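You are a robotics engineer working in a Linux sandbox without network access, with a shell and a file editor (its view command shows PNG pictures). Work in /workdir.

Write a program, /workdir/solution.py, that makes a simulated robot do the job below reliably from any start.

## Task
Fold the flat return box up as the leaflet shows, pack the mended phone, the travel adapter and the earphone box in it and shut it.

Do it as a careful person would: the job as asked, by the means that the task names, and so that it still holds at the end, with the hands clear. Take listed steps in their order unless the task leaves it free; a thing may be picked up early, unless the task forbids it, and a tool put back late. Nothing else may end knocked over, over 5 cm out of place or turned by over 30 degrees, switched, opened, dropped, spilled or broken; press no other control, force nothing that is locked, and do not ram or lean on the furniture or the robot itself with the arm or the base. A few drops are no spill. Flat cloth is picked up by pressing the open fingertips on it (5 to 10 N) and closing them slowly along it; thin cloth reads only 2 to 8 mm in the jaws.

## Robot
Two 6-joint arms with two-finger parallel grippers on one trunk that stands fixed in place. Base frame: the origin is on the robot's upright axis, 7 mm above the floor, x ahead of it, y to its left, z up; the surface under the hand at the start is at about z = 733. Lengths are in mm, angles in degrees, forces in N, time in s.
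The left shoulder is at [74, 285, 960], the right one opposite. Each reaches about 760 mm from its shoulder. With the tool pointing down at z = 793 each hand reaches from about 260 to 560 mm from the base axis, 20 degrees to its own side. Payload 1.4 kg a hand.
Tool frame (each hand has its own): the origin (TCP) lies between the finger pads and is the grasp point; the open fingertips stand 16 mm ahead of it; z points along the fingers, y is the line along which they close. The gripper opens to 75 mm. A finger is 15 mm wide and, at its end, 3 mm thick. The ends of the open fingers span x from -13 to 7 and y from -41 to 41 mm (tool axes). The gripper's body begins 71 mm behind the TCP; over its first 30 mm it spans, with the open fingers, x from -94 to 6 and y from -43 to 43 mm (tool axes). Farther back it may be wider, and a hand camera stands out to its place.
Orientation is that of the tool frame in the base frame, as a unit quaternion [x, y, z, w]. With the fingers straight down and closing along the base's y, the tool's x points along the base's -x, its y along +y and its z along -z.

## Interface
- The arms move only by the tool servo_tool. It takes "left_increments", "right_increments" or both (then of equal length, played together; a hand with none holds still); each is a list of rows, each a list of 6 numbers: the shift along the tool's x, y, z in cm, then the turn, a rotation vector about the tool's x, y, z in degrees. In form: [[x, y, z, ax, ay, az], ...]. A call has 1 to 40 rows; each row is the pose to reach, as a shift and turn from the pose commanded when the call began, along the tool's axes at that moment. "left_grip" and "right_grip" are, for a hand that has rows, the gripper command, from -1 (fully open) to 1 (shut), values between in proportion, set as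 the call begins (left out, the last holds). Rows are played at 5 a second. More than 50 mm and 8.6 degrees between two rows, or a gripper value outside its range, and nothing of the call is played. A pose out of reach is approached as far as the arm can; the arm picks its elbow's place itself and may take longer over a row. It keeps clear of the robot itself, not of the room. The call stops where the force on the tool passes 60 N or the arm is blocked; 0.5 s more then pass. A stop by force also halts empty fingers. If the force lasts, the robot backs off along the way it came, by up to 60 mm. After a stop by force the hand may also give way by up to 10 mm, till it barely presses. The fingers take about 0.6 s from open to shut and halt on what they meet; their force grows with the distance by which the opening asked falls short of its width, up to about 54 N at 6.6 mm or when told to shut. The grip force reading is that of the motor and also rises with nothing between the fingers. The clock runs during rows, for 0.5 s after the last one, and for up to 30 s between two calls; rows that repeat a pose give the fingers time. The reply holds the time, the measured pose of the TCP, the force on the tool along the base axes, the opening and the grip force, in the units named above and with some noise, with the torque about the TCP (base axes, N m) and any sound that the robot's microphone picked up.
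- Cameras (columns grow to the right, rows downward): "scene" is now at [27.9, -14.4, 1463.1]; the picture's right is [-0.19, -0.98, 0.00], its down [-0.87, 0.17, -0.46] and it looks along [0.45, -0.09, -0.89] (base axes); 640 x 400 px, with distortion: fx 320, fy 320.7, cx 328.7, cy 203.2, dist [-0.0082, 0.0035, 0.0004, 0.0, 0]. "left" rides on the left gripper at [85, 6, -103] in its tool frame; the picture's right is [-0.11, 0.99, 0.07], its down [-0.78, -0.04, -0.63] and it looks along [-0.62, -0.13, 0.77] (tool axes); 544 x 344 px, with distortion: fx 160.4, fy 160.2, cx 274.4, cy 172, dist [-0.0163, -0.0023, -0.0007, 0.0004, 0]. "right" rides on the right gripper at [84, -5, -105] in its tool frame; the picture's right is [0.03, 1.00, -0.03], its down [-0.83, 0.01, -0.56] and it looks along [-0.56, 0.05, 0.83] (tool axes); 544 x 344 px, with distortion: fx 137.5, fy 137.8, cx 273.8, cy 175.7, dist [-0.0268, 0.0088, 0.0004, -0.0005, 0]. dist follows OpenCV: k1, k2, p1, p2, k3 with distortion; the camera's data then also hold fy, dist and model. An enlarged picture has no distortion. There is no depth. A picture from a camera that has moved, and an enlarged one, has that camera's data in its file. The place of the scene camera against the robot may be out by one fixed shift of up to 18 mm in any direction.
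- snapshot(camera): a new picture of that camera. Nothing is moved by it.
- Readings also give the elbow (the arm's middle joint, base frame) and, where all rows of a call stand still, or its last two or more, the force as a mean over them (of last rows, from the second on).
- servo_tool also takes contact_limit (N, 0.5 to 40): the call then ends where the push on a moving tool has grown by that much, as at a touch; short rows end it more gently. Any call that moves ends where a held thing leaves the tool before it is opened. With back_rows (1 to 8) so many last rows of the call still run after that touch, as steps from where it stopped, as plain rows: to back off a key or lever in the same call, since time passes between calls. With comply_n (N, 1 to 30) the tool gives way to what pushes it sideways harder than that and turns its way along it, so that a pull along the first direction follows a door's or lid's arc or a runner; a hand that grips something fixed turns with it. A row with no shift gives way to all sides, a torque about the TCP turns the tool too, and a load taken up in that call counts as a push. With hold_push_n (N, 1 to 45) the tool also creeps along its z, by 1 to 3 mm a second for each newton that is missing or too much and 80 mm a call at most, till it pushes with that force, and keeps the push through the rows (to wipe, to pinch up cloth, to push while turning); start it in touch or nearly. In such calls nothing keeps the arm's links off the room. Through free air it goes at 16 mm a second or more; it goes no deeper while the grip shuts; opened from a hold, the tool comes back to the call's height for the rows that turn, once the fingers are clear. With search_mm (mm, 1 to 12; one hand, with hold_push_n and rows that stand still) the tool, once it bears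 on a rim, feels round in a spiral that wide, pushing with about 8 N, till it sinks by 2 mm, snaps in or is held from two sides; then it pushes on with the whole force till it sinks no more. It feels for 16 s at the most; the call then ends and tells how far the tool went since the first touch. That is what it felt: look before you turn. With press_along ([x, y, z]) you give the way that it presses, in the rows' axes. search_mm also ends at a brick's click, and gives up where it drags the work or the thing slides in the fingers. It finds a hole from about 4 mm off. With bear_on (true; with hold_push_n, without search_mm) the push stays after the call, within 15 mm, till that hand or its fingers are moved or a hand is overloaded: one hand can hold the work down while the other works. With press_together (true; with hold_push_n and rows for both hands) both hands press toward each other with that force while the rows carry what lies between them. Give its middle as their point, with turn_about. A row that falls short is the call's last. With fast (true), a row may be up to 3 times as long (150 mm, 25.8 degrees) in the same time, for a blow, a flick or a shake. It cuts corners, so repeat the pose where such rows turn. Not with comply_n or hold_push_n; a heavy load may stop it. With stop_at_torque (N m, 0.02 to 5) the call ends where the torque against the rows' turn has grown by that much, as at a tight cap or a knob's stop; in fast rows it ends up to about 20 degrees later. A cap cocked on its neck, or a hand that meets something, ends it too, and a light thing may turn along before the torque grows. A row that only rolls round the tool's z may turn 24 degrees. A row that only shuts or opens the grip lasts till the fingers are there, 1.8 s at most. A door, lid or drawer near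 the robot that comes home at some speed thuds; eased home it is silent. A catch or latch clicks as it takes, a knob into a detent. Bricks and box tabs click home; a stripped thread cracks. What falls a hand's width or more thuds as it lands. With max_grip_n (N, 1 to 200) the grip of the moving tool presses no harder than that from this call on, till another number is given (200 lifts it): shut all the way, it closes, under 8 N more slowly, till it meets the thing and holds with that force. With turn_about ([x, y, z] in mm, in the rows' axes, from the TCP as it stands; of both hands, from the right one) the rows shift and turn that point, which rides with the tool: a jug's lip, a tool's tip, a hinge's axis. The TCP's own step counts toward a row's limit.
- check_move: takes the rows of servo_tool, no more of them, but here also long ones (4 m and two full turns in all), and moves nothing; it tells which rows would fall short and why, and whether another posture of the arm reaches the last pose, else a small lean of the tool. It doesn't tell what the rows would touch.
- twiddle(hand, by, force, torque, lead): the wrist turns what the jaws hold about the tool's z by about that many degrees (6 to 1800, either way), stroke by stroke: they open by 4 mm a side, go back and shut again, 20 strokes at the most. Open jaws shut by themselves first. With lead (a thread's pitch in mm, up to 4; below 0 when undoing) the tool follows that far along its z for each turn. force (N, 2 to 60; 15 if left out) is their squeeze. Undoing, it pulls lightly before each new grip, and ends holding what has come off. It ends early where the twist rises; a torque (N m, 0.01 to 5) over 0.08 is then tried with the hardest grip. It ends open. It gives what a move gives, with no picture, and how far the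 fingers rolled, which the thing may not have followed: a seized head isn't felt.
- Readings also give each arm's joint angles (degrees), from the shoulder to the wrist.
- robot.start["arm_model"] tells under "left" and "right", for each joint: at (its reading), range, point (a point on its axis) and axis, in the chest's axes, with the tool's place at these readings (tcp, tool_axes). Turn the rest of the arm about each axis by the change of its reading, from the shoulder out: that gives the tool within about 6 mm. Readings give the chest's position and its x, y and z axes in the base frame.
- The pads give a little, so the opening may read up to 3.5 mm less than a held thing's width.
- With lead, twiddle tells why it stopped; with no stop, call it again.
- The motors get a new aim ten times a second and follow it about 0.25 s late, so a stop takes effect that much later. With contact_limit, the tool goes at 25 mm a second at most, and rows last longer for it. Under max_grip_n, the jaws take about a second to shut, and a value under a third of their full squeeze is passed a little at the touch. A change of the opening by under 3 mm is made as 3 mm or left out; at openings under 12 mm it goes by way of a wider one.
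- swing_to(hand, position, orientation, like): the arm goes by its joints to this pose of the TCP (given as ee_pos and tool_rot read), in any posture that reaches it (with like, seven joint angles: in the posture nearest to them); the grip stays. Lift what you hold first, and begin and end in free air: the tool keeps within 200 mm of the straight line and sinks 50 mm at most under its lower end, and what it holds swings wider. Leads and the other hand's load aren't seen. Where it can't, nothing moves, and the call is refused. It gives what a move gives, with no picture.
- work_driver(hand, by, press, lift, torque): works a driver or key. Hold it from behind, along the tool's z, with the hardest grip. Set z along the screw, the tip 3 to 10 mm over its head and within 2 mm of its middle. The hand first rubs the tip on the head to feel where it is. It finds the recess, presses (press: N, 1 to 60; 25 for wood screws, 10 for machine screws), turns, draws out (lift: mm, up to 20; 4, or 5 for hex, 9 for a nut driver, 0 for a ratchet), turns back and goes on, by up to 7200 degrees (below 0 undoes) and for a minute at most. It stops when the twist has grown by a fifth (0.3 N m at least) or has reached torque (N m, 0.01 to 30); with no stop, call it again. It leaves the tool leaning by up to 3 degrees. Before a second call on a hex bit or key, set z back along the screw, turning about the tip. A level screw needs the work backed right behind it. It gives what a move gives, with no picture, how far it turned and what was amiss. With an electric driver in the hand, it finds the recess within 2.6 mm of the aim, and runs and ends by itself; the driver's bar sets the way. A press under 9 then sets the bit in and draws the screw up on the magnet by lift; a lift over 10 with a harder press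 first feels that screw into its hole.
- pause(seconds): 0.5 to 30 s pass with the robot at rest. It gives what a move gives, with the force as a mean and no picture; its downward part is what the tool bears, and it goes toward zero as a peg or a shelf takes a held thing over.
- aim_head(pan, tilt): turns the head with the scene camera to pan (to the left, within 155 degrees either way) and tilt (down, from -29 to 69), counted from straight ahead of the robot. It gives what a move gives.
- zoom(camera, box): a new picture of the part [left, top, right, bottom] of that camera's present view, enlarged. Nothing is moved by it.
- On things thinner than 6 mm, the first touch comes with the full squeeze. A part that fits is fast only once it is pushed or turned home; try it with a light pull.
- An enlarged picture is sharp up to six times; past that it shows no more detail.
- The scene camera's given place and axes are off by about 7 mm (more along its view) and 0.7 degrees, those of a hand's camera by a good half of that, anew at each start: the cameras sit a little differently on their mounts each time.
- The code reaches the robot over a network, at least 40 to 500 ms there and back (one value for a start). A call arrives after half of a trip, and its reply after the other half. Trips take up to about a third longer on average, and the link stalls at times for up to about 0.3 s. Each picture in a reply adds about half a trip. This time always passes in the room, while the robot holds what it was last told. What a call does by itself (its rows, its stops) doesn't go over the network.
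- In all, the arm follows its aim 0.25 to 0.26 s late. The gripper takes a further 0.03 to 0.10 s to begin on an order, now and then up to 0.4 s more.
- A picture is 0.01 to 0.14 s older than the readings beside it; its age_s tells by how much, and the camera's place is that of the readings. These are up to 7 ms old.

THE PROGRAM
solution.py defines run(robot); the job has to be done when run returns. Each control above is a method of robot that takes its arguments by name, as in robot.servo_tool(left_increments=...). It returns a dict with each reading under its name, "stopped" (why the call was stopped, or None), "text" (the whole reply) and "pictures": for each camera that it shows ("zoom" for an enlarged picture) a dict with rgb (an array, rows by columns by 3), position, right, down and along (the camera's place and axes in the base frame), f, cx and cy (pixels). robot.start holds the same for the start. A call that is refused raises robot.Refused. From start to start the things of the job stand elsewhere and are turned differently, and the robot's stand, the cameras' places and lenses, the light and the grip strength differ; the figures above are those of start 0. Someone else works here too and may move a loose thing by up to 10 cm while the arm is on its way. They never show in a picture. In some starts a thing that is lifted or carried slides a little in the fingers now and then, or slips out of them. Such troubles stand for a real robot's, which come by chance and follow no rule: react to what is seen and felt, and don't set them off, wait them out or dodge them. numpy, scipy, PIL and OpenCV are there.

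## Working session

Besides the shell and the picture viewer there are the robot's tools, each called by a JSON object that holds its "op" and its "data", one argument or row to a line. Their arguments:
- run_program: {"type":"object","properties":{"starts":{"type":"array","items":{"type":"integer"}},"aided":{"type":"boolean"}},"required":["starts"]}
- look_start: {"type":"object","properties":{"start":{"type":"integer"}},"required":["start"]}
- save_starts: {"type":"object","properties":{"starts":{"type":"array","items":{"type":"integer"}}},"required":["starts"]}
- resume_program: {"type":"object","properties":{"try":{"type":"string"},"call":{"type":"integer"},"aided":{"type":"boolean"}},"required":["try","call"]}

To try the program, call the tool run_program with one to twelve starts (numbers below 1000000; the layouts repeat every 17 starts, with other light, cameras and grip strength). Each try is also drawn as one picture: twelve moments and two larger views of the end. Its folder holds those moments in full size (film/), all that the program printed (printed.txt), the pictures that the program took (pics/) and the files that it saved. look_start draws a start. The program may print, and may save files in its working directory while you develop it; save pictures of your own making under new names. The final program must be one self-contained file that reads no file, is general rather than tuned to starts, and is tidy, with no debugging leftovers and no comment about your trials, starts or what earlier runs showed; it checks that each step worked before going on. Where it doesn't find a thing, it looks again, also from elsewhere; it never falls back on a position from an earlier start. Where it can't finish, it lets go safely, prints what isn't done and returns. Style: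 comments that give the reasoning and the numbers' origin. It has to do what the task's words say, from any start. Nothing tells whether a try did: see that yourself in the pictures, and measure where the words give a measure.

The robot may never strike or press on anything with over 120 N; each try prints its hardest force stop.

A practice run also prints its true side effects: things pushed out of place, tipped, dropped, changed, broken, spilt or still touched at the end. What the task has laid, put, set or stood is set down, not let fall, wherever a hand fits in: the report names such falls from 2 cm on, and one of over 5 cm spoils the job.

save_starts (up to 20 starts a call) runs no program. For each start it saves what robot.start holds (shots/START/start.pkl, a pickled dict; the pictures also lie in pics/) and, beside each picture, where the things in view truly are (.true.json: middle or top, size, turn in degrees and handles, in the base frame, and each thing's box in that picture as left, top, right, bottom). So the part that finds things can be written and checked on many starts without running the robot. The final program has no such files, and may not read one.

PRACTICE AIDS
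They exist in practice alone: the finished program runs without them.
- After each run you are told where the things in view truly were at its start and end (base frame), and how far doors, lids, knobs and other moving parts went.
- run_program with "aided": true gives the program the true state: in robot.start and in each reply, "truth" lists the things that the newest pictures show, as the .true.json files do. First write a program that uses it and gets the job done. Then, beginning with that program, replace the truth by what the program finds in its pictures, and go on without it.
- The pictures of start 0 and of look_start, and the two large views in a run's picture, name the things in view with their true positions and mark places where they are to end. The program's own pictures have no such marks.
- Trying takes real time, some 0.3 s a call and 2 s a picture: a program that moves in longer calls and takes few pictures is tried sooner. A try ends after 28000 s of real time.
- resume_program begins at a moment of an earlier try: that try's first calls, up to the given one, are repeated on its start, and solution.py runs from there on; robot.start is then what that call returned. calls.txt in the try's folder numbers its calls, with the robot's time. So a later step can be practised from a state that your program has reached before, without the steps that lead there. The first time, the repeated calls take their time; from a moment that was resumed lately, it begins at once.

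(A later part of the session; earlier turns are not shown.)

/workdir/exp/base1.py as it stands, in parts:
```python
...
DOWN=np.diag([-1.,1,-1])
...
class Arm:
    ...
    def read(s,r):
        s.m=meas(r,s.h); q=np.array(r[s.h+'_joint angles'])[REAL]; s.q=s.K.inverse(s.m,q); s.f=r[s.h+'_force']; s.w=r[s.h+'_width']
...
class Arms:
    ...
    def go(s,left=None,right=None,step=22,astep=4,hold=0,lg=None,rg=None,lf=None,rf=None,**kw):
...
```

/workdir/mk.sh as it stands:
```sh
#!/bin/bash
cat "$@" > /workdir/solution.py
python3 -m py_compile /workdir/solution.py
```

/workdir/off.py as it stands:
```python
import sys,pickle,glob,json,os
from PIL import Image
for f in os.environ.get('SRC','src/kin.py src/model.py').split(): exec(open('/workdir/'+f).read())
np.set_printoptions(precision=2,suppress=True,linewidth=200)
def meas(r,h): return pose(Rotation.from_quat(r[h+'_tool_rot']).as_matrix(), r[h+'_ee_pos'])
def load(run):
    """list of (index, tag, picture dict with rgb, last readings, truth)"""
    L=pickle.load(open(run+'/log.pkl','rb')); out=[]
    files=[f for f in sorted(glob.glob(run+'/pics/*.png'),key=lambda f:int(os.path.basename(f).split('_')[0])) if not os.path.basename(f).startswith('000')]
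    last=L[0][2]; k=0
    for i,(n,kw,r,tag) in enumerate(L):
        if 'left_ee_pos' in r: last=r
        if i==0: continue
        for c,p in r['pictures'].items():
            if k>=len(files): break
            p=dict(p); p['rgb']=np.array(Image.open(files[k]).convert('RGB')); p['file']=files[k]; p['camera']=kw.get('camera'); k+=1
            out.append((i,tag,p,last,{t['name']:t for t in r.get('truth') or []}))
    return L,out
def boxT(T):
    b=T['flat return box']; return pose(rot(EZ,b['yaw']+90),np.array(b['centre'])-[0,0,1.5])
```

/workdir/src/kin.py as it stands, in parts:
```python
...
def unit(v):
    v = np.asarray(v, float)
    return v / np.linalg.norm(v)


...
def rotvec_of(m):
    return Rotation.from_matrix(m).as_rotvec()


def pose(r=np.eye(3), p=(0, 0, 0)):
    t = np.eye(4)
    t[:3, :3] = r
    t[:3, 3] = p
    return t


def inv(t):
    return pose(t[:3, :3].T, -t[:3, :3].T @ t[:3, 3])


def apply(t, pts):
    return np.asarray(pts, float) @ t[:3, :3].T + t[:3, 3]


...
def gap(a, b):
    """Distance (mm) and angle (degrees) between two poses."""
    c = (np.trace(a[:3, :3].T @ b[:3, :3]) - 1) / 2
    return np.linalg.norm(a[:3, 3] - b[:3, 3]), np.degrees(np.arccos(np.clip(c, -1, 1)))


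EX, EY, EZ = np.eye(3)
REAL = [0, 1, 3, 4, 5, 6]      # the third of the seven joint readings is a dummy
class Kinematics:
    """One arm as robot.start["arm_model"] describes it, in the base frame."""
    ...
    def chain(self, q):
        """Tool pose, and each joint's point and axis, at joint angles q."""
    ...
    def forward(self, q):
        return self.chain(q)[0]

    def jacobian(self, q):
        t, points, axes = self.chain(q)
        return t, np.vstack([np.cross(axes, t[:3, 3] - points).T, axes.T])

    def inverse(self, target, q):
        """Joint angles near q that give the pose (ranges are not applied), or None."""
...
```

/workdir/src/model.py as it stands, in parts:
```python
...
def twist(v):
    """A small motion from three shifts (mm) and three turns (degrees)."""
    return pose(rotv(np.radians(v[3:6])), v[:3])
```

View /workdir/pics/a.png

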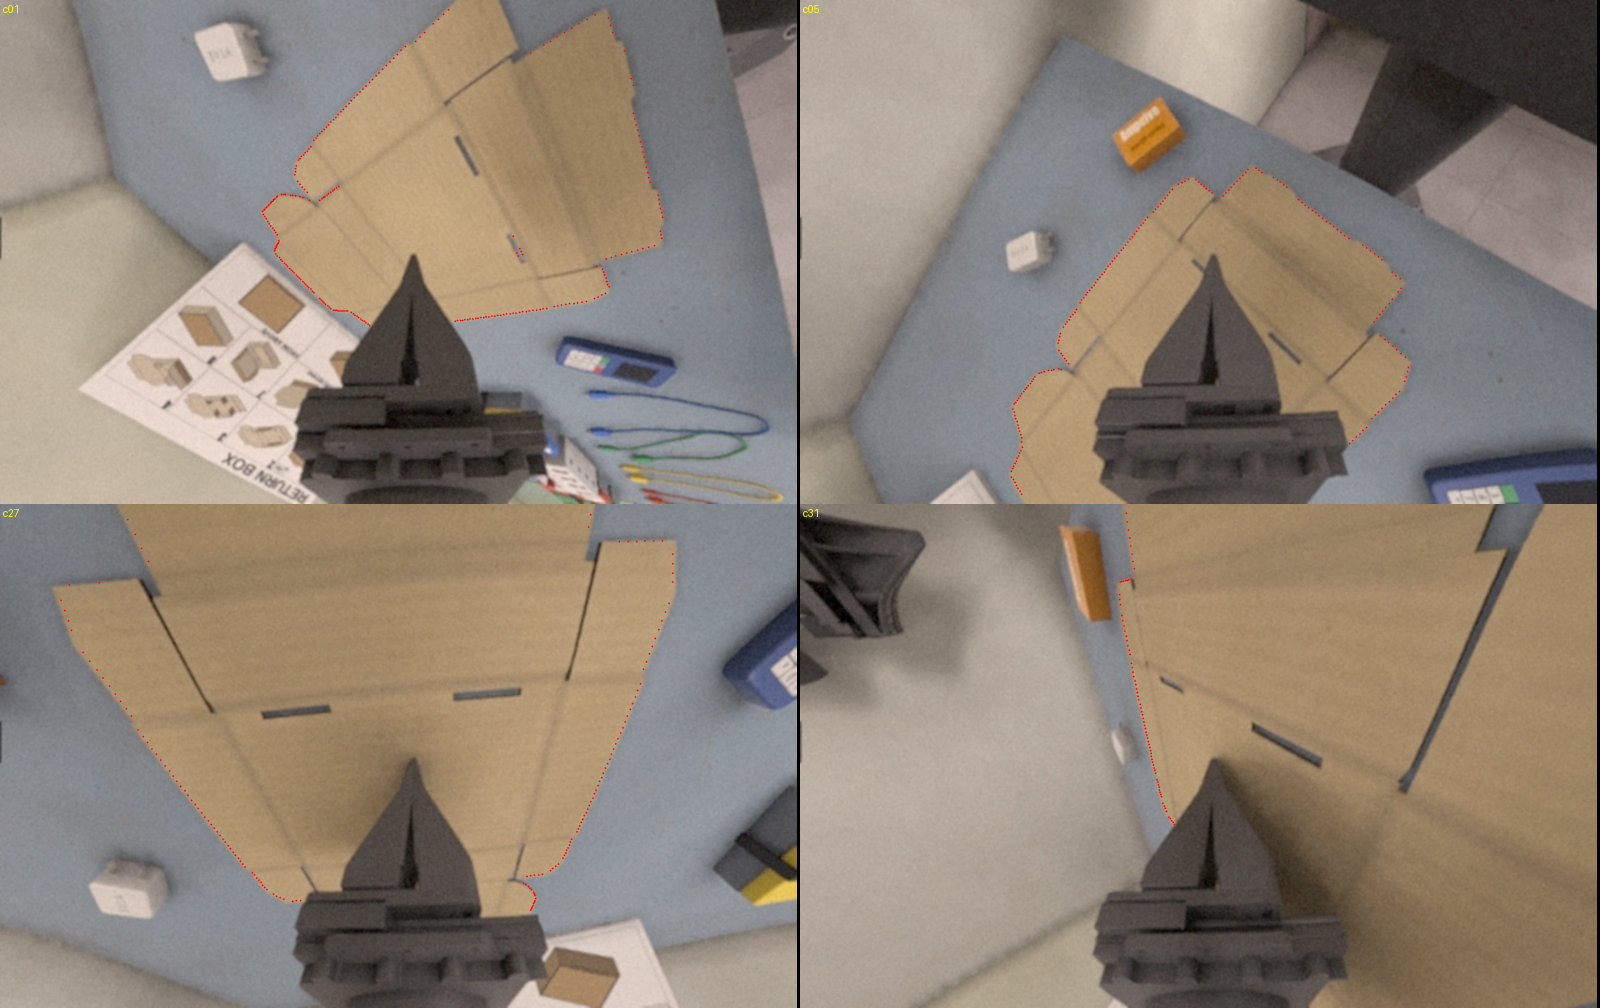

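```bash
cd /workdir; cat > cal2.py <<'E'
from off import *
from scipy.optimize import least_squares
def grav(K,q):
    t,P,A=K.chain(q)
    ms=[(1,(P[1]+P[2])/2,1.47),(2,(P[2]+P[3])/2,0.98),(3,P[4],0.47),(4,P[5],0.4),(5,apply(t,(-44,0,-95)),0.6)]
    return np.array([sum(m*9.81*np.cross(c-P[j],-EZ)@A[j]/1000 for k,c,m in ms if k>=j) for j in range(6)])
for run in sys.argv[1:]:
    s,res=pickle.load(open(run+'/cal.pkl','rb')); h='left'
    K=Kinematics(s['arm_model'][h],np.array([0,0,960.]))
    pq=K.at
    for x in res:
        x['m']=meas(x['last'],h); x['q']=K.inverse(x['m'],np.array(x['last'][h+'_joint angles'])[REAL]); x['g']=grav(K,x['q']); x['d']=np.sign(x['q']-pq); pq=x['q']
    M=inv(res[0]['m'])@res[0]['given']
    D=[x for x in res if x['tag'][0]=='cal' and np.median(abs(x['r']))<.135]
    def model(p,x):
        q=x['q']+p[0:6]+p[6:12]*x['g']+p[12:18]*np.tanh(x['g']/.05)+p[18:24]*x['d']+p[36:42]*(x['q']-K.at)/100
        return inv(x['B']@twist(p[30:36]))@K.forward(q)@M@twist(p[24:30])
    def err(p,x):
        e=inv(x['cam'])@model(p,x); t=inv(M)[:3,3]
        return np.r_[apply(e,t)-t,np.degrees(rotvec_of(e[:3,:3]))]
    print(run,len(D),'raw',np.sqrt(np.mean([err(np.zeros(42),x)**2 for x in D],0)))
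    for name,use in (('off',[0]),('off+flex',[0,1]),('off+flex+lash',[0,1,2]),('off+flex+lash+dir',[0,1,2,3]),('all+scale',[0,1,2,3,6])):
        sig=np.full(42,1e-4); sig[24:30]=[3,3,3,.4,.4,.4]; sig[30:36]=[.4,.4,.4,.01,.01,.3]
        for u in use: sig[u*6:u*6+6]=2
        o=least_squares(lambda z:np.r_[np.concatenate([err(z*sig,x)/[.5,.5,.5,.15,.15,.15] for x in D]),z],np.zeros(42),max_nfev=6)
        p=o.x*sig
        print('  ',name,np.sqrt(np.mean([err(p,x)**2 for x in D],0)))
    print(p.reshape(-1,6))
    for x in res:
        if x['tag'][0]!='cal': print(x['tag'][0],err(p,x),'tip',apply(x['cam']@inv(M@twist(p[24:30])),(0,0,16)))
E
python3 cal2.py runs/007*
```

```text
runs/007_start12 26 raw [11.31  5.98  6.59  3.4   2.06  2.95]
   off [2.25 1.78 1.81 0.17 0.21 0.26]
   off+flex [2.01 1.47 1.66 0.21 0.28 0.21]
   off+flex+lash [2.02 1.45 1.66 0.21 0.28 0.2 ]
   off+flex+lash+dir [1.82 1.51 1.65 0.21 0.25 0.17]
   all+scale [1.68 1.26 1.46 0.21 0.3  0.18]
[[ 1.45  0.13  1.71 -6.24  1.28  2.81]
 [-0.   -0.33  0.1   0.03  0.64 -0.06]
 [ 0.    0.13  1.71 -0.24  0.26 -1.16]
 [-0.18 -0.02 -0.07 -0.03 -0.1  -0.01]
 [-1.86 -1.36  2.37  0.   -0.2  -0.19]
 [ 1.86 -0.94  0.72 -0.01  0.02 -1.2 ]
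 [ 1.93  4.6  -1.44 -1.11  1.26  0.05]]
touch [-1.67 -0.12  0.66  0.52 -0.01  0.4 ] tip [-23.48 -10.64  -0.05]
press [-0.65 -0.49  1.2   0.51  0.23  0.62] tip [-23.49 -10.64  -0.04]
touch [-0.64 -2.07  0.15  0.11  0.5   0.28] tip [-30.84  -5.46   0.65]
press [ 2.18 -1.69 -0.22  0.24  0.65  0.61] tip [-31.1   -5.79   0.53]
touch [-1.62 -0.71 -0.47 -0.21  1.89  0.47] tip [-25.83 -10.78  -0.72]
touch [-27.29   2.99 -12.12   1.57   4.45  -0.45] tip [-15.36  16.86  -0.94]
runs/007_start4 17 raw [9.53 6.83 8.58 4.04 3.27 2.64]
   off [3.67 2.73 2.11 0.17 0.24 0.22]
   off+flex [3.64 1.55 1.94 0.26 0.31 0.22]
   off+flex+lash [3.64 1.53 1.92 0.26 0.3  0.22]
   off+flex+lash+dir [2.92 1.72 1.73 0.24 0.28 0.3 ]
   all+scale [1.78 1.14 1.25 0.15 0.35 0.29]
[[ 0.3  -0.21 -0.3  -3.45 -3.51 -1.07]
 [-0.   -0.45  1.06 -1.89  0.62  0.08]
 [-0.   -0.21 -0.3  -3.45  0.08  1.63]
 [-0.25 -0.41 -0.81 -0.72  0.03 -0.41]
 [ 3.07 -0.11 -6.75  0.2   0.02 -0.1 ]
 [ 0.06  0.33  0.11 -0.    0.   -1.32]
 [ 3.95  8.11 -0.39 -2.95  1.3   0.71]]
touch [-2.97 -6.27 -0.82  0.95  0.31  0.93] tip [-19.39  -6.86   1.08]
press [-1.12 -5.72  0.7   1.13  1.54  0.76] tip [-19.5   -6.88   1.08]
touch [-1.09 -0.77  2.14  0.97  1.2  -0.59] tip [-31.28  -1.25   2.68]
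press [ 3.22 -0.02  2.52  0.5   1.95  0.07] tip [-31.27  -1.23   2.44]
touch [-4.02  5.57  7.22  0.65 -0.04 -0.28] tip [-35.04   2.12   4.55]
touch [-3.12  8.62 26.35  2.08  3.05 -1.53] tip [-66.98   6.66  -2.59]
runs/007_start9 26 raw [5.16 8.2  4.23 2.25 2.25 1.98]
   off [1.62 1.59 1.11 0.16 0.29 0.22]
   off+flex [1.58 1.55 1.04 0.12 0.28 0.22]
   off+flex+lash [1.5  1.53 1.01 0.15 0.25 0.21]
   off+flex+lash+dir [1.25 1.06 0.93 0.13 0.19 0.17]
   all+scale [1.03 0.95 0.84 0.14 0.23 0.2 ]
[[ 0.52  0.24 -0.81  1.49  2.8  -0.27]
 [-0.    0.02  0.16  0.5   1.29 -0.08]
 [-0.    0.24 -0.81  0.26  0.15 -1.54]
 [-0.15 -0.04  0.04  0.06  0.05  0.02]
 [ 0.59 -5.33 -1.34 -0.34  0.56  0.37]
 [-1.78  1.4  -0.45 -0.01 -0.   -0.28]
 [-1.22  0.42  0.97  1.05  0.95 -0.01]]
touch [ 0.6  -1.25  1.25 -0.01 -0.05 -0.11] tip [-24.04   8.15   2.97]
press [ 0.76 -4.01  3.18  0.07  0.13  0.15] tip [-23.97   8.26   3.01]
touch [ 1.14 -3.43  2.66 -0.1  -0.05  0.28] tip [-28.92   7.33   3.51]
press [ 5.28 -3.57  3.13 -0.09  0.7   0.41] tip [-28.95   7.4    3.4 ]
touch [ 3.26 -1.62  1.44 -1.01  0.29  0.01] tip [-27.32  -0.07   3.71]
touch [ 0.88 -3.72  0.5   0.6   0.36 -0.39] tip [-37.03  17.2    6.55]
```

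```bash
cd /workdir; cat > cal3.py <<'E'
from off import *
exec(open('cal2.py').read().split('for run in')[0].split('least_squares\n')[1])
def skew(v): return np.cross(np.eye(3),v)
for run in sys.argv[1:]:
    s,res=pickle.load(open(run+'/cal.pkl','rb')); h='left'
    K=Kinematics(s['arm_model'][h],np.array([0,0,960.]))
    pq=K.at
    for x in res:
        x['m']=meas(x['last'],h); x['q']=K.inverse(x['m'],np.array(x['last'][h+'_joint angles'])[REAL]); x['g']=grav(K,x['q']); x['d']=np.sign(x['q']-pq); pq=x['q']
    M=inv(res[0]['m'])@res[0]['given']
    D=[x for x in res if x['tag'][0]=='cal' and np.median(abs(x['r']))<.135]
    print(run,'given-vs-last',np.max([gap(x['m']@M,x['given']) for x in D],0))
    for x in D:
        x['q']=K.inverse(x['given']@inv(M),x['q']); x['T']=x['B']@x['cam']@inv(M)
    off=np.zeros(6)
    def blocks(x):
        t,J=K.jacobian(x['q']+off); J=J*np.array([np.pi/180]*3+[1]*3)[:,None]
        _,P,A=K.chain(x['q']+off); R=t[:3,:3]; Z=np.zeros((3,3))
        e=np.r_[x['T'][:3,3]-t[:3,3],np.degrees(rotvec_of(x['T'][:3,:3]@R.T))]
        b={'off':J*3,'mount':np.block([[R*3,Z],[Z,R*.4]]),'box':np.c_[np.r_[np.eye(3),Z]*.3,np.r_[np.cross(EZ,t[:3,3]-x['B'][:3,3])*np.pi/180,EZ]*.3],
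           'flex':J*x['g']*[.3,.3,.3,1,1,1],'lash':J*np.tanh(x['g']/.03)*.3,'dir':J*x['d']*.2,
           'base':np.block([[np.eye(3)*3,-skew(t[:3,3]-P[0])*np.pi/180*.5],[Z,np.eye(3)*.5]]),
           'len':np.r_[np.array([unit(P[i+1]-P[i]) for i in range(5)]).T*2,np.zeros((3,5))]}
        for k in (1,2,3,4): b['ecc%d'%k]=np.c_[J*np.sin(np.radians(k*x['q'])),J*np.cos(np.radians(k*x['q']))]*1/k
        return e,b
    W=1/np.array([.5,.5,.5,.12,.12,.12])
    def solve(use):
        EB=[blocks(x) for x in D]; y=np.concatenate([e*W for e,b in EB]); X=np.vstack([np.hstack([b[u] for u in use])*W[:,None] for e,b in EB])
        p=np.linalg.solve(X.T@X+np.eye(X.shape[1]),X.T@y); loo=[]
        for i in range(len(D)):
            m=np.ones(len(y),bool); m[6*i:6*i+6]=0
            loo.append(y[~m]-X[~m]@np.linalg.solve(X[m].T@X[m]+np.eye(X.shape[1]),X[m].T@y[m]))
        return p,np.sqrt(np.mean(((y-X@p).reshape(-1,6)/W)**2,0)),np.sqrt(np.mean((np.array(loo)/W)**2,0))
    for i in range(2): off=off+solve(['off','mount','box'])[0][:6]*3
    print(off)
    for use in ('','flex','lash','dir','base','len','ecc1','ecc2','ecc3','ecc4','base len','base len dir lash flex','ecc1 ecc2 dir lash flex','base len dir lash flex ecc1 ecc2'):
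        p,r,l=solve(['off','mount','box']+use.split()); print('  %-35s'%use,r,l)
E
python3 cal3.py runs/007*
```

```text
runs/007_start12 given-vs-last [1.4  0.28]
[ 1.56 -1.21  2.99 -5.98  1.38  2.94]
                                      [1.98 1.91 2.24 0.19 0.21 0.19] [2.25 2.19 2.51 0.2  0.22 0.2 ]
  flex                                [1.98 1.81 1.59 0.24 0.2  0.21] [2.28 2.05 1.85 0.27 0.22 0.22]
  lash                                [1.95 1.9  2.25 0.17 0.21 0.2 ] [2.22 2.19 2.52 0.18 0.24 0.21]
  dir                                 [1.92 1.73 2.03 0.19 0.2  0.15] [2.33 2.14 2.4  0.2  0.22 0.16]
  base                                [2.03 1.56 1.47 0.17 0.2  0.16] [2.51 1.76 1.86 0.19 0.22 0.18]
  len                                 [2.14 1.61 1.51 0.18 0.2  0.19] [2.74 1.75 1.79 0.19 0.21 0.2 ]
  ecc1                                [1.81 1.64 1.43 0.23 0.18 0.25] [2.36 2.03 1.77 0.27 0.22 0.3 ]
  ecc2                                [1.74 1.66 1.46 0.23 0.19 0.25] [2.29 2.09 1.93 0.26 0.23 0.29]
  ecc3                                [1.67 1.69 1.49 0.23 0.21 0.25] [2.18 2.17 2.08 0.26 0.26 0.29]
  ecc4                                [1.66 1.73 1.51 0.24 0.22 0.25] [2.16 2.24 2.14 0.27 0.27 0.28]
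  base len                            [1.96 1.49 1.19 0.16 0.2  0.16] [2.66 1.72 1.61 0.18 0.23 0.18]
  base len dir lash flex              [1.8  1.26 1.09 0.15 0.15 0.11] [2.67 1.66 1.6  0.17 0.17 0.11]
  ecc1 ecc2 dir lash flex             [1.51 1.31 1.45 0.21 0.18 0.22] [2.3  1.99 2.2  0.24 0.23 0.29]
  base len dir lash flex ecc1 ecc2    [1.46 1.25 0.81 0.16 0.14 0.11] [2.57 1.87 1.5  0.19 0.17 0.17]
runs/007_start4 given-vs-last [0.84 0.25]
[ 0.17 -0.81  2.69 -6.85 -3.43 -1.23]
                                      [3.37 2.24 3.32 0.16 0.25 0.22] [4.18 2.8  3.88 0.18 0.28 0.23]
  flex                                [3.52 2.07 1.78 0.25 0.26 0.25] [4.33 2.56 2.35 0.29 0.29 0.28]
  lash                                [3.37 2.24 3.31 0.16 0.25 0.22] [4.19 2.81 3.89 0.18 0.28 0.24]
  dir                                 [3.   1.72 2.61 0.19 0.27 0.14] [3.91 2.27 3.27 0.21 0.3  0.16]
  base                                [3.22 1.65 2.01 0.16 0.26 0.22] [4.16 2.17 2.77 0.19 0.3  0.23]
  len                                 [3.25 2.1  1.57 0.14 0.25 0.22] [4.39 2.47 2.18 0.16 0.29 0.24]
  ecc1                                [2.38 1.76 1.27 0.26 0.22 0.46] [3.27 2.47 1.76 0.36 0.28 0.57]
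  ecc2                                [2.29 1.7  1.32 0.26 0.22 0.45] [3.17 2.45 1.9  0.38 0.3  0.56]
  ecc3                                [2.18 1.63 1.45 0.27 0.24 0.44] [3.   2.37 2.13 0.37 0.34 0.55]
  ecc4                                [2.14 1.6  1.59 0.29 0.26 0.45] [2.92 2.32 2.36 0.38 0.37 0.56]
  base len                            [2.53 1.9  1.44 0.15 0.24 0.22] [3.66 2.65 2.21 0.17 0.29 0.24]
  base len dir lash flex              [2.02 1.18 1.57 0.15 0.17 0.15] [3.16 1.83 2.6  0.18 0.25 0.17]
  ecc1 ecc2 dir lash flex             [1.7  1.15 1.24 0.2  0.17 0.29] [2.83 1.91 2.06 0.33 0.3  0.42]
  base len dir lash flex ecc1 ecc2    [1.45 1.14 1.11 0.16 0.14 0.2 ] [2.67 2.01 2.28 0.26 0.26 0.3 ]
runs/007_start9 given-vs-last [2.11 0.34]
[ 0.62  0.48 -0.18  1.32  2.88 -0.33]
                                      [1.41 2.23 0.78 0.16 0.19 0.32] [1.61 2.5  0.88 0.18 0.21 0.34]
  flex                                [1.28 2.18 0.73 0.15 0.14 0.32] [1.48 2.48 0.88 0.17 0.17 0.34]
  lash                                [1.31 2.1  0.81 0.14 0.17 0.31] [1.49 2.37 0.91 0.16 0.18 0.34]
  dir                                 [1.2  1.75 0.77 0.17 0.18 0.23] [1.44 2.07 0.9  0.2  0.21 0.25]
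  base                                [0.92 2.15 0.73 0.16 0.2  0.32] [1.08 2.47 0.86 0.18 0.21 0.34]
  len                                 [1.07 2.33 0.79 0.16 0.19 0.32] [1.26 2.74 0.95 0.17 0.21 0.34]
  ecc1                                [1.25 1.68 0.83 0.15 0.2  0.31] [1.51 2.07 1.03 0.19 0.24 0.36]
  ecc2                                [1.2  1.63 0.89 0.15 0.22 0.31] [1.46 2.01 1.08 0.19 0.26 0.36]
  ecc3                                [1.24 1.55 0.87 0.14 0.21 0.31] [1.52 1.89 1.06 0.17 0.26 0.37]
  ecc4                                [1.31 1.55 0.84 0.14 0.2  0.3 ] [1.63 1.88 1.03 0.17 0.24 0.35]
  base len                            [0.91 1.86 0.59 0.15 0.19 0.31] [1.13 2.25 0.74 0.16 0.21 0.34]
  base len dir lash flex              [0.76 1.4  0.5  0.11 0.14 0.22] [0.99 1.82 0.7  0.14 0.18 0.25]
  ecc1 ecc2 dir lash flex             [0.96 1.22 0.72 0.11 0.16 0.23] [1.26 1.65 0.99 0.14 0.2  0.31]
  base len dir lash flex ecc1 ecc2    [0.68 1.21 0.41 0.11 0.13 0.2 ] [0.92 1.67 0.61 0.14 0.17 0.27]
```

```bash
cd /workdir; python3 - <<'E'
s=open('cal3.py').read()
s=s.replace("        return e,b","""        b['poff']=J*3*np.array([1,1,1,0,0,0])[:,None]
        b['aff']=np.r_[np.kron(np.eye(3),(t[:3,3]-x['B'][:3,3])*.02),np.zeros((3,9))]
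        b['pR']=np.r_[np.kron(np.eye(3),R.ravel()*5),np.zeros((3,27))]
        b['rw']=np.r_[Z,np.eye(3)*3]
        b['tw']=np.r_[np.eye(3)*10,Z]
        return e,b""")
s=s[:s.index("    for use in")]+"""    for use in ('poff','aff tw','pR tw','rw tw','poff dir flex','poff dir flex tw rw aff','poff dir flex tw rw aff pR'):
        p,r,l=solve(['off','mount','box']+use.split()); print('  %-35s'%use,r,l)
        if use=='poff': print(off+p[:6]*3,off+p[:6]*3+p[-6:]*3,p[6:12])
        if use=='rw tw': print(off+p[:6]*3,p[-6:-3]*3,p[-3:]*10,p[6:12])
"""
open('cal4.py','w').write(s)
E
python3 cal4.py runs/007*
```

```text
runs/007_start12 given-vs-last [1.4  0.28]
[ 1.56 -1.21  2.99 -5.98  1.38  2.94]
  poff                                [2.04 1.73 2.27 0.18 0.19 0.19] [2.5  1.98 2.67 0.2  0.22 0.2 ]
[ 1.38 -1.13  2.35 -5.56  1.38  2.96] [ 1.51 -0.61  2.13 -4.71  1.24  4.34] [-0.16 -0.6   0.2   0.65  0.07  0.06]
  aff tw                              [1.94 1.36 1.34 0.18 0.19 0.19] [2.89 1.81 1.87 0.19 0.22 0.2 ]
  pR tw                               [1.48 1.26 1.26 0.18 0.2  0.19] [2.7  1.95 2.26 0.2  0.22 0.2 ]
  rw tw                               [2.08 1.49 1.69 0.16 0.2  0.17] [2.72 1.71 2.01 0.17 0.23 0.18]
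[ 0.38  0.31  1.31 -5.58  1.09  3.1 ] [ 0.06 -0.51  0.04] [-13.94  -0.28   4.94] [-0.11 -0.92  0.91  0.67  0.08  0.09]
  poff dir flex                       [2.03 1.63 1.55 0.2  0.18 0.16] [2.7  2.02 2.07 0.24 0.22 0.18]
  poff dir flex tw rw aff             [1.74 1.08 1.06 0.17 0.16 0.11] [2.92 1.65 1.82 0.21 0.2  0.13]
  poff dir flex tw rw aff pR          [1.09 0.62 0.76 0.14 0.14 0.11] [2.71 1.26 1.82 0.18 0.18 0.12]
runs/007_start4 given-vs-last [0.84 0.25]
[ 0.17 -0.81  2.69 -6.85 -3.43 -1.23]
  poff                                [3.26 2.36 3.32 0.16 0.22 0.22] [4.46 3.06 3.95 0.18 0.26 0.24]
[-0.49 -0.74  2.5  -6.75 -3.47 -1.44] [ 0.13 -0.59  2.39 -6.57 -3.69 -2.83] [ 1.88  0.6  -3.02  0.72  0.52 -0.05]
  aff tw                              [1.89 1.07 1.75 0.16 0.22 0.22] [3.12 1.66 2.92 0.17 0.27 0.24]
  pR tw                               [2.71 1.19 1.74 0.17 0.24 0.21] [6.92 2.37 4.66 0.19 0.27 0.22]
  rw tw                               [3.03 1.82 1.99 0.15 0.25 0.22] [4.02 2.41 2.68 0.18 0.29 0.24]
[-0.77  1.88  1.26 -8.26 -3.77 -1.39] [ 0.25 -0.1   0.67] [-15.66   4.44  18.79] [ 1.77  0.93 -1.1   0.58  0.59 -0.09]
  poff dir flex                       [2.81 1.92 1.76 0.23 0.2  0.16] [3.95 2.49 2.47 0.27 0.24 0.18]
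  poff dir flex tw rw aff             [1.69 0.72 1.39 0.11 0.12 0.15] [3.11 1.42 2.68 0.14 0.2  0.18]
  poff dir flex tw rw aff pR          [1.01 0.46 0.98 0.11 0.11 0.14] [3.4  1.48 3.18 0.15 0.17 0.18]
runs/007_start9 given-vs-last [2.11 0.34]
[ 0.62  0.48 -0.18  1.32  2.88 -0.33]
  poff                                [1.33 2.25 0.8  0.15 0.19 0.32] [1.55 2.56 0.91 0.16 0.21 0.34]
[ 0.51  0.5  -0.1   1.27  2.95 -0.34] [ 0.44  0.42 -0.12  1.14  2.25 -1.07] [ 1.35  0.32  0.69 -1.35 -0.86 -0.03]
  aff tw                              [0.97 1.73 0.63 0.15 0.19 0.32] [1.26 2.22 0.85 0.16 0.21 0.34]
  pR tw                               [0.52 1.75 0.66 0.15 0.19 0.32] [0.9  3.5  1.25 0.17 0.21 0.34]
  rw tw                               [0.92 2.16 0.85 0.15 0.19 0.32] [1.08 2.5  1.02 0.17 0.21 0.35]
[ 0.45  0.26  0.48  1.2   2.7  -0.25] [ 0.1  -0.38  0.13] [ 4.95 -4.65  1.07] [ 1.43  0.52  0.3  -1.37 -0.84 -0.06]
  poff dir flex                       [1.05 1.69 0.73 0.13 0.15 0.22] [1.29 2.08 0.93 0.16 0.18 0.25]
  poff dir flex tw rw aff             [0.62 1.33 0.48 0.12 0.11 0.22] [0.9  1.86 0.74 0.15 0.14 0.27]
  poff dir flex tw rw aff pR          [0.45 0.94 0.42 0.12 0.11 0.22] [1.06 2.04 1.   0.15 0.15 0.27]
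```

```bash
cd /workdir; python3 - <<'E'
s=open('cal3.py').read()
s=s[:s.index("    for use in")]+"""    W=1/np.array([5,5,5,.12,.12,.12])
    for i in range(2): off=off+solve(['off','mount','box'])[0][:6]*3
    use=['off','mount','box']; p=solve(use)[0]; print(off,p)
    np.set_printoptions(precision=1)
    for x in sorted(D,key=lambda x:x['q'][3]):
        e,b=blocks(x); print(x['q'].astype(int),x['d'].astype(int),e-np.hstack([b[u] for u in use])@p,np.sqrt(np.diag(np.linalg.inv(x['H'])))[:3]*.3,x['T'][:3,3]-x['m'][:3,3])
"""
open('cal4.py','w').write(s)
E
python3 cal4.py runs/007*12
```

```text
runs/007_start12 given-vs-last [1.4  0.28]
[ 1.56 -1.21  2.99 -5.98  1.38  2.94]
[ 1.26 -2.11  4.46 -6.7   1.38  3.  ] [-0.   -0.    0.   -0.   -0.    0.    0.4  -0.93  0.36  0.65  0.06  0.1  -0.45 -0.15 -0.01  3.32]
[25 40 96  4 65 16] [-1 -1  1 -1 -1 -1] [ 0.8 -3.1  1.4  0.1  0.  -0.4] [0.4 0.2 0.2] [ -4.1 -13.9   7.1]
[ 34  23 124   5  61  70] [ 1 -1  1  1 -1  1] [ 2.3 -3.1 -0.2  0.3 -0.1 -0. ] [0.2 0.2 0.1] [ -1.6 -11.7   2.6]
[ 44  11 123  15  82 -20] [ 1 -1  1 -1  1 -1] [ 0.1 -5.3  4.5  0.1 -0.1  0. ] [0.2 0.2 0.1] [ -6.6 -13.3   2.4]
[ 43  24 110  18  71  85] [-1 -1  1 -1 -1  1] [-0.5 -3.  -0.5  0.3 -0.1 -0. ] [0.2 0.4 0.2] [ -1.8 -13.3   2.4]
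[40 37 97 28 69 97] [ 1 -1  1 -1 -1  1] [-1.7 -0.8 -2.6  0.1 -0.1  0.1] [0.1 0.2 0.1] [ -1.2 -11.4  -1.2]
[38 41 92 31 73 96] [ 1  1  1 -1 -1  1] [-1.4  0.3 -1.8 -0.1 -0.1  0.1] [0.1 0.2 0.1] [  1.  -10.6  -0.4]
[24 39 87 31 92  0] [-1  1 -1  1  1  1] [ 0.7 -1.2  1.6 -0.4 -0.1 -0.4] [0.3 0.2 0.3] [ -1.1 -12.7   0.9]
[32 37 82 31 63 27] [-1  1 -1 -1 -1 -1] [-2.6 -3.2  0.5  0.3 -0.  -0.1] [0.3 0.2 0.2] [ -4.8 -16.3   1.9]
[35 29 97 35 86 11] [-1  1 -1  1  1 -1] [-1.4 -3.8  2.3  0.1 -0.  -0.3] [0.2 0.2 0.1] [ -3.5 -16.1  -0.6]
[21 37 92 36 88 34] [-1 -1  1 -1  1 -1] [ 0.   0.   2.  -0.2 -0.  -0.1] [0.3 0.2 0.3] [  1.4 -11.8  -0.4]
[ 27  32 104  37  54   0] [-1 -1  1 -1 -1 -1] [ 0.  -3.6  1.3  0.2 -0.2 -0.1] [0.1 0.1 0. ] [ -6.1 -13.3  -3.6]
[ 35  33  90  40 111  97] [ 1 -1  1 -1  1  1] [-1.6 -0.6  2.2  0.1  0.2  0.1] [0.8 0.4 0.5] [  3.3 -11.1   5. ]
[  9  34  97  42  41 -44] [-1 -1  1 -1 -1 -1] [ 0.9 -1.   4.4  0.  -0.3 -0.3] [0.2 0.2 0.1] [-5.7 -9.  -0.7]
[ 35  33  87  43 112  83] [ 1 -1  1 -1  1  1] [-1.6 -0.4  2.8  0.   0.2  0.1] [0.7 0.3 0.3] [  3.1 -12.4   3.8]
[ 59  45  85  47 120 -12] [ 1  1 -1  1  1 -1] [-3.8 -2.1 -3.6  0.2 -0.1  0.2] [0.1 0.2 0.1] [ -8.9 -12.   -9.7]
[27 47 72 51 87 30] [ 1  1 -1  1  1  1] [-1.7  2.5  0.  -0.2 -0.1  0.1] [0.3 0.2 0.2] [  1.8 -11.5  -3.3]
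[15 29 97 53 65 67] [-1  1 -1  1  1 -1] [-0.1  1.4  2.9 -0.2 -0.2 -0. ] [0.3 0.2 0.1] [ 1.2 -8.2 -5. ]
[30 40 70 54 74 22] [-1  1 -1 -1 -1 -1] [-2.   0.8  0.5  0.1 -0.1  0.1] [0.4 0.2 0.2] [ -0.8 -13.3  -2.4]
[ 46  44  62  58 107  13] [ 1  1 -1  1  1 -1] [-4.2  0.6 -0.8 -0.   0.1  0.1] [0.4 0.2 0.2] [ -3.9 -15.8  -4.2]
[36 51 58 58 73 79] [ 1  1 -1  1 -1 -1] [-5.1  3.4 -2.2  0.   0.1  0.3] [0.2 0.3 0.1] [  0.4 -11.7  -3. ]
[32 42 69 60 74 22] [-1  1 -1  1  1 -1] [-5.5 -1.5  0.   0.1 -0.1 -0.1] [0.4 0.2 0.1] [ -4.3 -15.9  -4.7]
[ 45  33  89  62 102  14] [ 1 -1  1 -1  1  1] [-2.3 -2.5 -0.3 -0.1 -0.3  0.3] [0.2 0.3 0.1] [ -4.5 -15.1 -10.9]
[ 34  59  39  66  54 -19] [ 1  1 -1  1  1  1] [ 1.1  3.9 -5.6  0.   0.6 -0. ] [0.5 0.8 0.8] [  1.3 -10.3  -6.9]
[ 36  39  71  66 107  45] [ 1  1 -1  1  1  1] [-3.4  1.8  0.9 -0.3 -0.1  0.2] [0.4 0.2 0.2] [  0.6 -13.1  -5.7]
[33 57 54 72 56 59] [-1  1 -1  1 -1  1] [-5.8  2.1 -4.4  0.1 -0.2  0.1] [0.2 0.3 0.1] [ -3.6 -12.7 -11.1]
[11 62 42 77 76 79] [-1  1 -1  1 -1  1] [ 1.2  5.5 -6.5 -0.1  0.3  0.1] [0.3 0.4 0.3] [ 11.9  -4.5 -11.4]
```

```bash
cd /workdir; python3 - <<'E'
s=open('cal3.py').read()
s=s[:s.index("    for use in")]+"""    np.set_printoptions(precision=2)
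    for use in (['off','mount','box','flex'],['off','mount','box','flex','base','len']):
        EB=[blocks(x) for x in D]; Ws=[np.linalg.inv(np.linalg.cholesky(np.diag([.4,.4,.4,.06,.06,.06])**2+(b['off']/3*[.25,.05,.05,.1,.2,.2])@(b['off']/3*[.25,.05,.05,.1,.2,.2]).T)) for e,b in EB]
        y=np.concatenate([w@e for w,(e,b) in zip(Ws,EB)]); X=np.vstack([w@np.hstack([b[u] for u in use]) for w,(e,b) in zip(Ws,EB)])
        p=np.linalg.solve(X.T@X+np.eye(X.shape[1]),X.T@y)
        print(off+p[:6]*3,p[6:],np.mean((y-X@p)**2))
        Q=np.array([np.linalg.solve(b['off']/3,e-np.hstack([b[u] for u in use])@p) for e,b in EB]); print('   jointres',Q.std(0))
    print(Q[:,0]); print(np.array([x['d'][0] for x in D]))
"""
open('cal4.py','w').write(s)
E
python3 cal4.py runs/007*
```

```text
runs/007_start12 given-vs-last [1.4  0.28]
[ 1.56 -1.21  2.99 -5.98  1.38  2.94]
[ 1.53 -3.78  3.81 -5.7   1.45  3.04] [ 0.33 -0.57  1.33  0.92  0.    0.05 -8.41  6.5  -2.25  3.99  0.    0.63 -0.46  0.5   0.2  -0.  ] 6.102494662734786
   jointres [0.35 0.62 1.01 0.65 0.25 0.41]
[ 0.88 -1.26  1.74 -5.28  0.87  3.28] [ 0.05 -0.69  0.67  0.67 -0.05  0.06 -0.39  0.08 -0.06  1.53  0.    0.4  -0.09  0.35  0.68 -0.   -3.88  0.85 -0.55 -0.05 -1.92  0.04  0.54  1.07 -0.25  1.6   0.7 ] 3.9949951548863387
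   jointres [0.28 0.69 1.11 0.64 0.22 0.24]
[-0.05 -0.2   0.04  0.06 -0.12 -0.01  0.38 -0.91  0.06  0.51 -0.19  0.04  0.34  0.4   0.28  0.07  0.06 -0.18 -0.08  0.35 -0.2  -0.02  0.14 -0.33  0.   -0.23]
[-1.  1.  1. -1.  1.  1. -1.  1.  1. -1.  1.  1. -1. -1. -1.  1. -1.  1. -1. -1.  1. -1. -1. -1.  1.  1.]
runs/007_start4 given-vs-last [0.84 0.25]
[ 0.17 -0.81  2.69 -6.85 -3.43 -1.23]
[ 0.16 -6.31  4.49 -6.95 -3.49 -1.17] [ 2.08  1.13 -0.49  0.06  1.12 -0.12 -5.29  4.32 -0.85  4.23  0.    1.16 -0.5   1.12 -0.79  0.02] 9.965115312501885
   jointres [0.57 0.87 1.36 0.71 0.44 0.59]
[-0.52 -1.89  0.75 -6.57 -3.14 -1.25] [ 1.48  0.79 -1.95  0.52  0.67 -0.08 -0.42  0.1  -0.11  1.91  0.    0.09  1.64  0.24 -0.26  0.01 -4.21  0.95 -1.06 -0.74 -0.03  0.04  1.98  4.36 -2.06  4.09  2.67] 6.446111761947532
   jointres [0.38 0.9  1.4  0.66 0.33 0.41]
[ 0.01  0.08 -0.88  0.2  -0.05 -0.19  0.08  0.2   0.13  0.14  0.52  0.17 -1.    0.29  0.11  0.28  0.1 ]
[ 1. -1.  1.  1. -1.  1.  1.  1.  1.  1. -1.  1.  1.  1. -1. -1.  1.]
runs/007_start9 given-vs-last [2.11 0.34]
[ 0.62  0.48 -0.18  1.32  2.88 -0.33]
[ 0.73  0.29 -0.52  1.18  3.02 -0.1 ] [ 1.4   0.57  0.59 -1.44 -0.87 -0.07  7.29 -5.47  1.14  0.45  0.    0.08  0.05  0.4   0.21 -0.  ] 2.409956998164712
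   jointres [0.3  0.65 1.36 0.77 0.3  0.23]
[ 0.57 -0.39  0.2   1.33  2.83 -0.11] [ 1.57  0.72  1.   -1.47 -0.86 -0.08  0.15 -0.13 -0.02  0.15  0.    0.17 -0.17  0.42  0.2   0.01  1.5  -1.33 -0.18  0.24 -0.37  0.   -1.12  0.08 -0.11 -0.64 -0.65] 1.8314490533642198
   jointres [0.27 0.96 2.01 1.04 0.3  0.22]
[-0.14  0.3   0.06  0.23 -0.37  0.01  0.03 -0.24  0.17  0.04 -0.77 -0.06  0.33  0.3   0.16 -0.1   0.02  0.02  0.37  0.2  -0.14  0.2  -0.13 -0.03 -0.56  0.24]
[-1. -1.  1. -1.  1.  1. -1.  1. -1. -1.  1.  1. -1. -1. -1.  1.  1. -1.  1. -1.  1. -1.  1. -1.  1. -1.]
```

```bash
cd /workdir; cat > exp/e3.py <<'E'

def main(robot):
    A=Arms(robot); sc=robot.start['pictures']['scene']; B=boxT(robot); B[:3,:3]=np.eye(3)
    park={'left':pose(DOWN,(290,330,900)),'right':pose(DOWN,(270,-380,900))}
    a=A.L; q0=np.array([38,34,82,52,85,35.])
    A.go(left=a.K.forward(q0),right=park['right'],lg=0,rg=0)
    robot.tag=('cal','left')
    for i in range(3): robot.snapshot(camera='left'); A.last=robot.pause(seconds=0.5)
    for j,st in enumerate((5,3,4,7,9,15)):
        for k in (-1,-2,-3,-2,-1,0,1,2,3,2,1,0):
            q=q0.copy(); q[j]+=k*st
            A.go(left=a.K.forward(q),hold=2); robot.snapshot(camera='left')
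E
./mk.sh src/kin.py src/dev.py exp/base1.py exp/e3.py
cat > cal5.py <<'E'
from off import *
s,res=pickle.load(open(sys.argv[1]+'/cal.pkl','rb')); h='left'
K=Kinematics(s['arm_model'][h],np.array([0,0,960.]))
M=inv(meas(res[2]['last'],h))@res[2]['given']; Mt=M@twist(np.array([.5,-2,2,.27,0,0]))
B=res[0]['B']@twist(np.array([0,0,0,0,0,.4]))
E=[];P=[]
for i,x in enumerate(res):
    m=x['given']@inv(M); q=K.inverse(m,np.array(x['last'][h+'_joint angles'])[REAL]); T=B@x['cam']@inv(Mt)
    E.append(K.inverse(T,q)-q); P.append(T[:3,3]-m[:3,3])
E=np.array(E);P=np.array(P); print(E[:3],P[:3])
np.set_printoptions(precision=1)
for j in range(6):
    print('J',j+1); print((E[3+12*j:15+12*j]-E[0]).T)
E
```

```text
(no output)
```

{"op": "run_program", "data": {
  "starts": [12],
  "aided": true
}}

```text
start 12: the program ran to its end; ended at 158 s after 151 calls; force stops 0; side effects: none; picture: runs/008_start12/film.png
truly, at the start (base frame, mm): flat return box middle [414.0, -1.0, 746.0], turned -96.0 degrees; mended phone middle [294.0, 243.0, 752.0], turned -109.0 degrees; flat return box inside top [416.0, -1.0, 747.0], turned -96.0 degrees; travel adapter middle [595.0, -258.0, 755.0], turned -102.0 degrees; earphone box middle [371.0, -306.0, 754.0], turned 121.0 degrees; flat return box left front ear middle [328.0, 124.0, 746.0], turned to -0.0 degrees (shut 90.0, open 0.0); flat return box wall top middle [291.0, 11.0, 746.0], turned to -0.0 degrees (shut 90.0, open 0.0); flat return box front wall middle [318.0, 9.0, 746.0], turned to -0.0 degrees (shut 90.0, open 0.0); flat return box inner wall middle [263.0, 14.0, 746.0], turned to -0.0 degrees (shut 90.0, open 0.0); flat return box left side middle [425.0, 115.0, 746.0], turned to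 0.0 degrees (shut 90.0, open 0.0); flat return box right front ear middle [306.0, -107.0, 746.0], turned to -0.0 degrees (shut 90.0, open 0.0); flat return box right side middle [403.0, -116.0, 746.0], turned to 0.0 degrees (shut 90.0, open 0.0); flat return box left back ear middle [521.0, 105.0, 746.0], turned to 0.0 degrees (shut 90.0, open 0.0); narrow blue plug middle [389.0, 301.0, 748.0], turned -112.0 degrees; flat return box back wall middle [510.0, -10.0, 746.0], turned to -0.0 degrees (shut 90.0, open 0.0); flat return box right back ear middle [498.0, -125.0, 746.0], turned to 0.0 degrees (shut 90.0, open 0.0)
truly, at the end (base frame, mm): flat return box middle [414.0, -1.0, 746.0], turned -96.0 degrees; mended phone middle [294.0, 243.0, 752.0], turned -109.0 degrees; flat return box inside top [416.0, -1.0, 747.0], turned -96.0 degrees; travel adapter middle [595.0, -258.0, 755.0], turned -102.0 degrees; earphone box middle [371.0, -306.0, 754.0], turned 121.0 degrees; flat return box front wall middle [318.0, 9.0, 746.0], turned to -0.0 degrees (shut 90.0, open 0.0); flat return box wall top middle [291.0, 11.0, 746.0], turned to -0.0 degrees (shut 90.0, open 0.0); flat return box inner wall middle [263.0, 14.0, 746.0], turned to -0.0 degrees (shut 90.0, open 0.0); flat return box right side middle [403.0, -116.0, 746.0], turned to 0.0 degrees (shut 90.0, open 0.0); flat return box right front ear middle [306.0, -107.0, 746.0], turned to -0.0 degrees (shut 90.0, open 0.0); flat return box left side middle [425.0, 115.0, 746.0], turned to 0.0 degrees (shut 90.0, open 0.0); flat return box back wall middle [510.0, -10.0, 746.0], turned to -0.0 degrees (shut 90.0, open 0.0); flat return box left front ear middle [328.0, 124.0, 746.0], turned to -0.0 degrees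 (shut 90.0, open 0.0); flat return box right back ear middle [498.0, -125.0, 746.0], turned to 0.0 degrees (shut 90.0, open 0.0); flat return box left back ear middle [521.0, 105.0, 746.0], turned to 0.0 degrees (shut 90.0, open 0.0); flat return box lid middle [600.0, -19.0, 746.0], turned to -0.0 degrees (shut 90.0, open 0.0)
truly, parts that move: flat return box left front ear turns from 90 (shut) to 0 (open) degrees: -0 at the start, -0 to -0 on the way, -0 at the end; flat return box wall top turns from 90 (shut) to 0 (open) degrees: -0 at the start, -0 to -0 on the way, -0 at the end; flat return box front wall turns from 90 (shut) to 0 (open) degrees: -0 at the start, -0 to -0 on the way, -0 at the end; flat return box inner wall turns from 90 (shut) to 0 (open) degrees: -0 at the start, -0 to -0 on the way, -0 at the end; flat return box left side turns from 90 (shut) to 0 (open) degrees: 0 at the start, 0 to 0 on the way, 0 at the end; flat return box right front ear turns from 90 (shut) to 0 (open) degrees: -0 at the start, -0 to -0 on the way, -0 at the end; flat return box right side turns from 90 (shut) to 0 (open) degrees: 0 at the start, 0 to 0 on the way, 0 at the end; flat return box left back ear turns from 90 (shut) to 0 (open) degrees: 0 at the start, 0 to 0 on the way, 0 at the end
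```

```bash
cd /workdir; d=$(ls -d runs/*|tail -1); python3 cal1.py $d | cut -c1-200; python3 cal5.py $d
```

```text
runs/008_start12 [(226, 0.08), (226, 0.09), (225, 0.09), (214, 0.07), (207, 0.08), (200, 0.07), (215, 0.08), (216, 0.08), (210, 0.07), (211, 0.07), (207, 0.08), (214, 0.09), (207, 0.08), (230, 0.08), 
[[ 2.08 -2.92  4.97 -6.96  2.31  5.18]
 [ 2.08 -2.92  4.97 -6.96  2.3   5.17]
 [ 2.1  -2.92  4.98 -6.97  2.32  5.19]] [[ -1.25 -14.78  -0.05]
 [ -1.24 -14.77  -0.05]
 [ -1.33 -14.81  -0.05]]
J 1
[[-0.  -0.3 -0.5 -0.3 -0.   0.   0.2  0.4  0.5  0.5  0.2  0.1]
 [-0.2 -0.4 -0.7 -0.5 -0.2  0.   0.2  0.8  1.   0.8  0.3  0.1]
 [ 0.1  0.4  0.8  0.5  0.1 -0.  -0.1 -1.  -1.1 -0.9 -0.3 -0.2]
 [ 0.1  0.  -0.1  0.   0.1 -0.  -0.1  0.3  0.3  0.3  0.   0.1]
 [-0.1 -0.4 -0.5 -0.4 -0.  -0.2 -0.   0.1  0.   0.1 -0.1 -0.1]
 [-0.1 -0.3 -0.5 -0.3 -0.  -0.1  0.1  0.2  0.3  0.3  0.1  0. ]]
J 2
[[ 0.1  0.1  0.3  0.1  0.2  0.1  0.1  0.1  0.  -0.  -0.1 -0. ]
 [ 0.1  0.2  0.4  0.3  0.   0.1 -0.   0.   0.   0.1  0.1  0.1]
 [-0.3 -0.7 -1.1 -0.8 -0.3 -0.2  0.2  0.3  0.5  0.2  0.2 -0.2]
 [ 0.3  0.6  1.   0.7  0.3  0.2 -0.2 -0.4 -0.6 -0.3 -0.2  0.2]
 [ 0.1  0.2  0.4  0.   0.  -0.1 -0.2 -0.2 -0.4 -0.2 -0.2 -0.1]
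 [ 0.1  0.1  0.1 -0.   0.   0.1  0.   0.  -0.  -0.  -0.1 -0.1]]
J 3
[[ 0.   0.2  0.  -0.   0.  -0.   0.1  0.2  0.3  0.2  0.2  0.1]
 [ 0.   0.2  0.2  0.3  0.2  0.2  0.1  0.2  0.2  0.1  0.   0.1]
 [-0.  -0.4 -0.4 -0.6 -0.3 -0.4 -0.2 -0.3 -0.2 -0.2 -0.  -0.2]
 [ 0.1  0.5  0.6  0.6  0.2  0.3  0.   0.  -0.2 -0.1 -0.   0.1]
 [ 0.   0.2  0.3  0.1  0.  -0.2 -0.2 -0.3 -0.5 -0.2 -0.1 -0.1]
 [-0.1 -0.1 -0.2 -0.2 -0.1 -0.   0.2  0.3  0.4  0.3  0.1 -0. ]]
J 4
[[ 0.   0.   0.2  0.1  0.   0.2  0.1  0.3  0.2  0.2  0.   0.1]
 [ 0.1  0.4  0.6  0.4  0.2  0.1 -0.1 -0.2 -0.2 -0.2 -0.1  0.2]
 [-0.2 -0.7 -0.9 -0.8 -0.3 -0.2  0.2  0.3  0.3  0.3  0.1 -0.3]
 [ 0.3  0.7  0.8  0.6  0.3  0.2 -0.2 -0.3 -0.6 -0.3 -0.1  0.2]
 [ 0.1  0.2  0.8  0.2  0.  -0.  -0.2 -0.5 -0.8 -0.5 -0.3 -0. ]
 [-0.3 -0.4 -0.5 -0.4 -0.2  0.   0.2  0.4  0.5  0.4  0.2  0.1]]
J 5
[[ 0.1  0.3  0.2  0.2  0.1 -0.  -0.   0.  -0.1  0.1  0.   0.1]
 [-0.   0.1  0.1  0.1 -0.1  0.2  0.1  0.2  0.4  0.3  0.3  0.2]
 [ 0.1 -0.1 -0.2 -0.2  0.1 -0.3 -0.3 -0.4 -0.7 -0.5 -0.5 -0.3]
 [-0.3 -0.5 -0.7 -0.4 -0.3  0.2  0.5  0.8  1.3  0.9  0.6  0.2]
 [ 0.   0.3  0.2  0.2 -0.1 -0.2 -0.3 -0.4 -0.4 -0.3 -0.1  0.1]
 [ 0.1  0.3  0.5  0.3  0.1  0.  -0.1 -0.1 -0.1 -0.1 -0.   0. ]]
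J 6
[[ 0.1  0.1  0.1  0.   0.1 -0.1 -0.1 -0.1 -0.2 -0.1  0.  -0. ]
 [ 0.1 -0.1 -0.2 -0.1  0.1  0.1  0.2  0.4  0.3  0.4  0.3  0.2]
 [-0.2  0.2  0.3  0.1 -0.2 -0.2 -0.3 -0.7 -0.5 -0.6 -0.5 -0.4]
 [ 0.2  0.1  0.1  0.1  0.2  0.2  0.2  0.5  0.4  0.4  0.3  0.2]
 [-0.1 -0.2 -0.3 -0.3 -0.1 -0.1  0.   0.2  0.1  0.1  0.1 -0.1]
 [ 0.1  0.1  0.  -0.1 -0.  -0.1 -0.  -0.1 -0.2  0.   0.1  0.1]]
```

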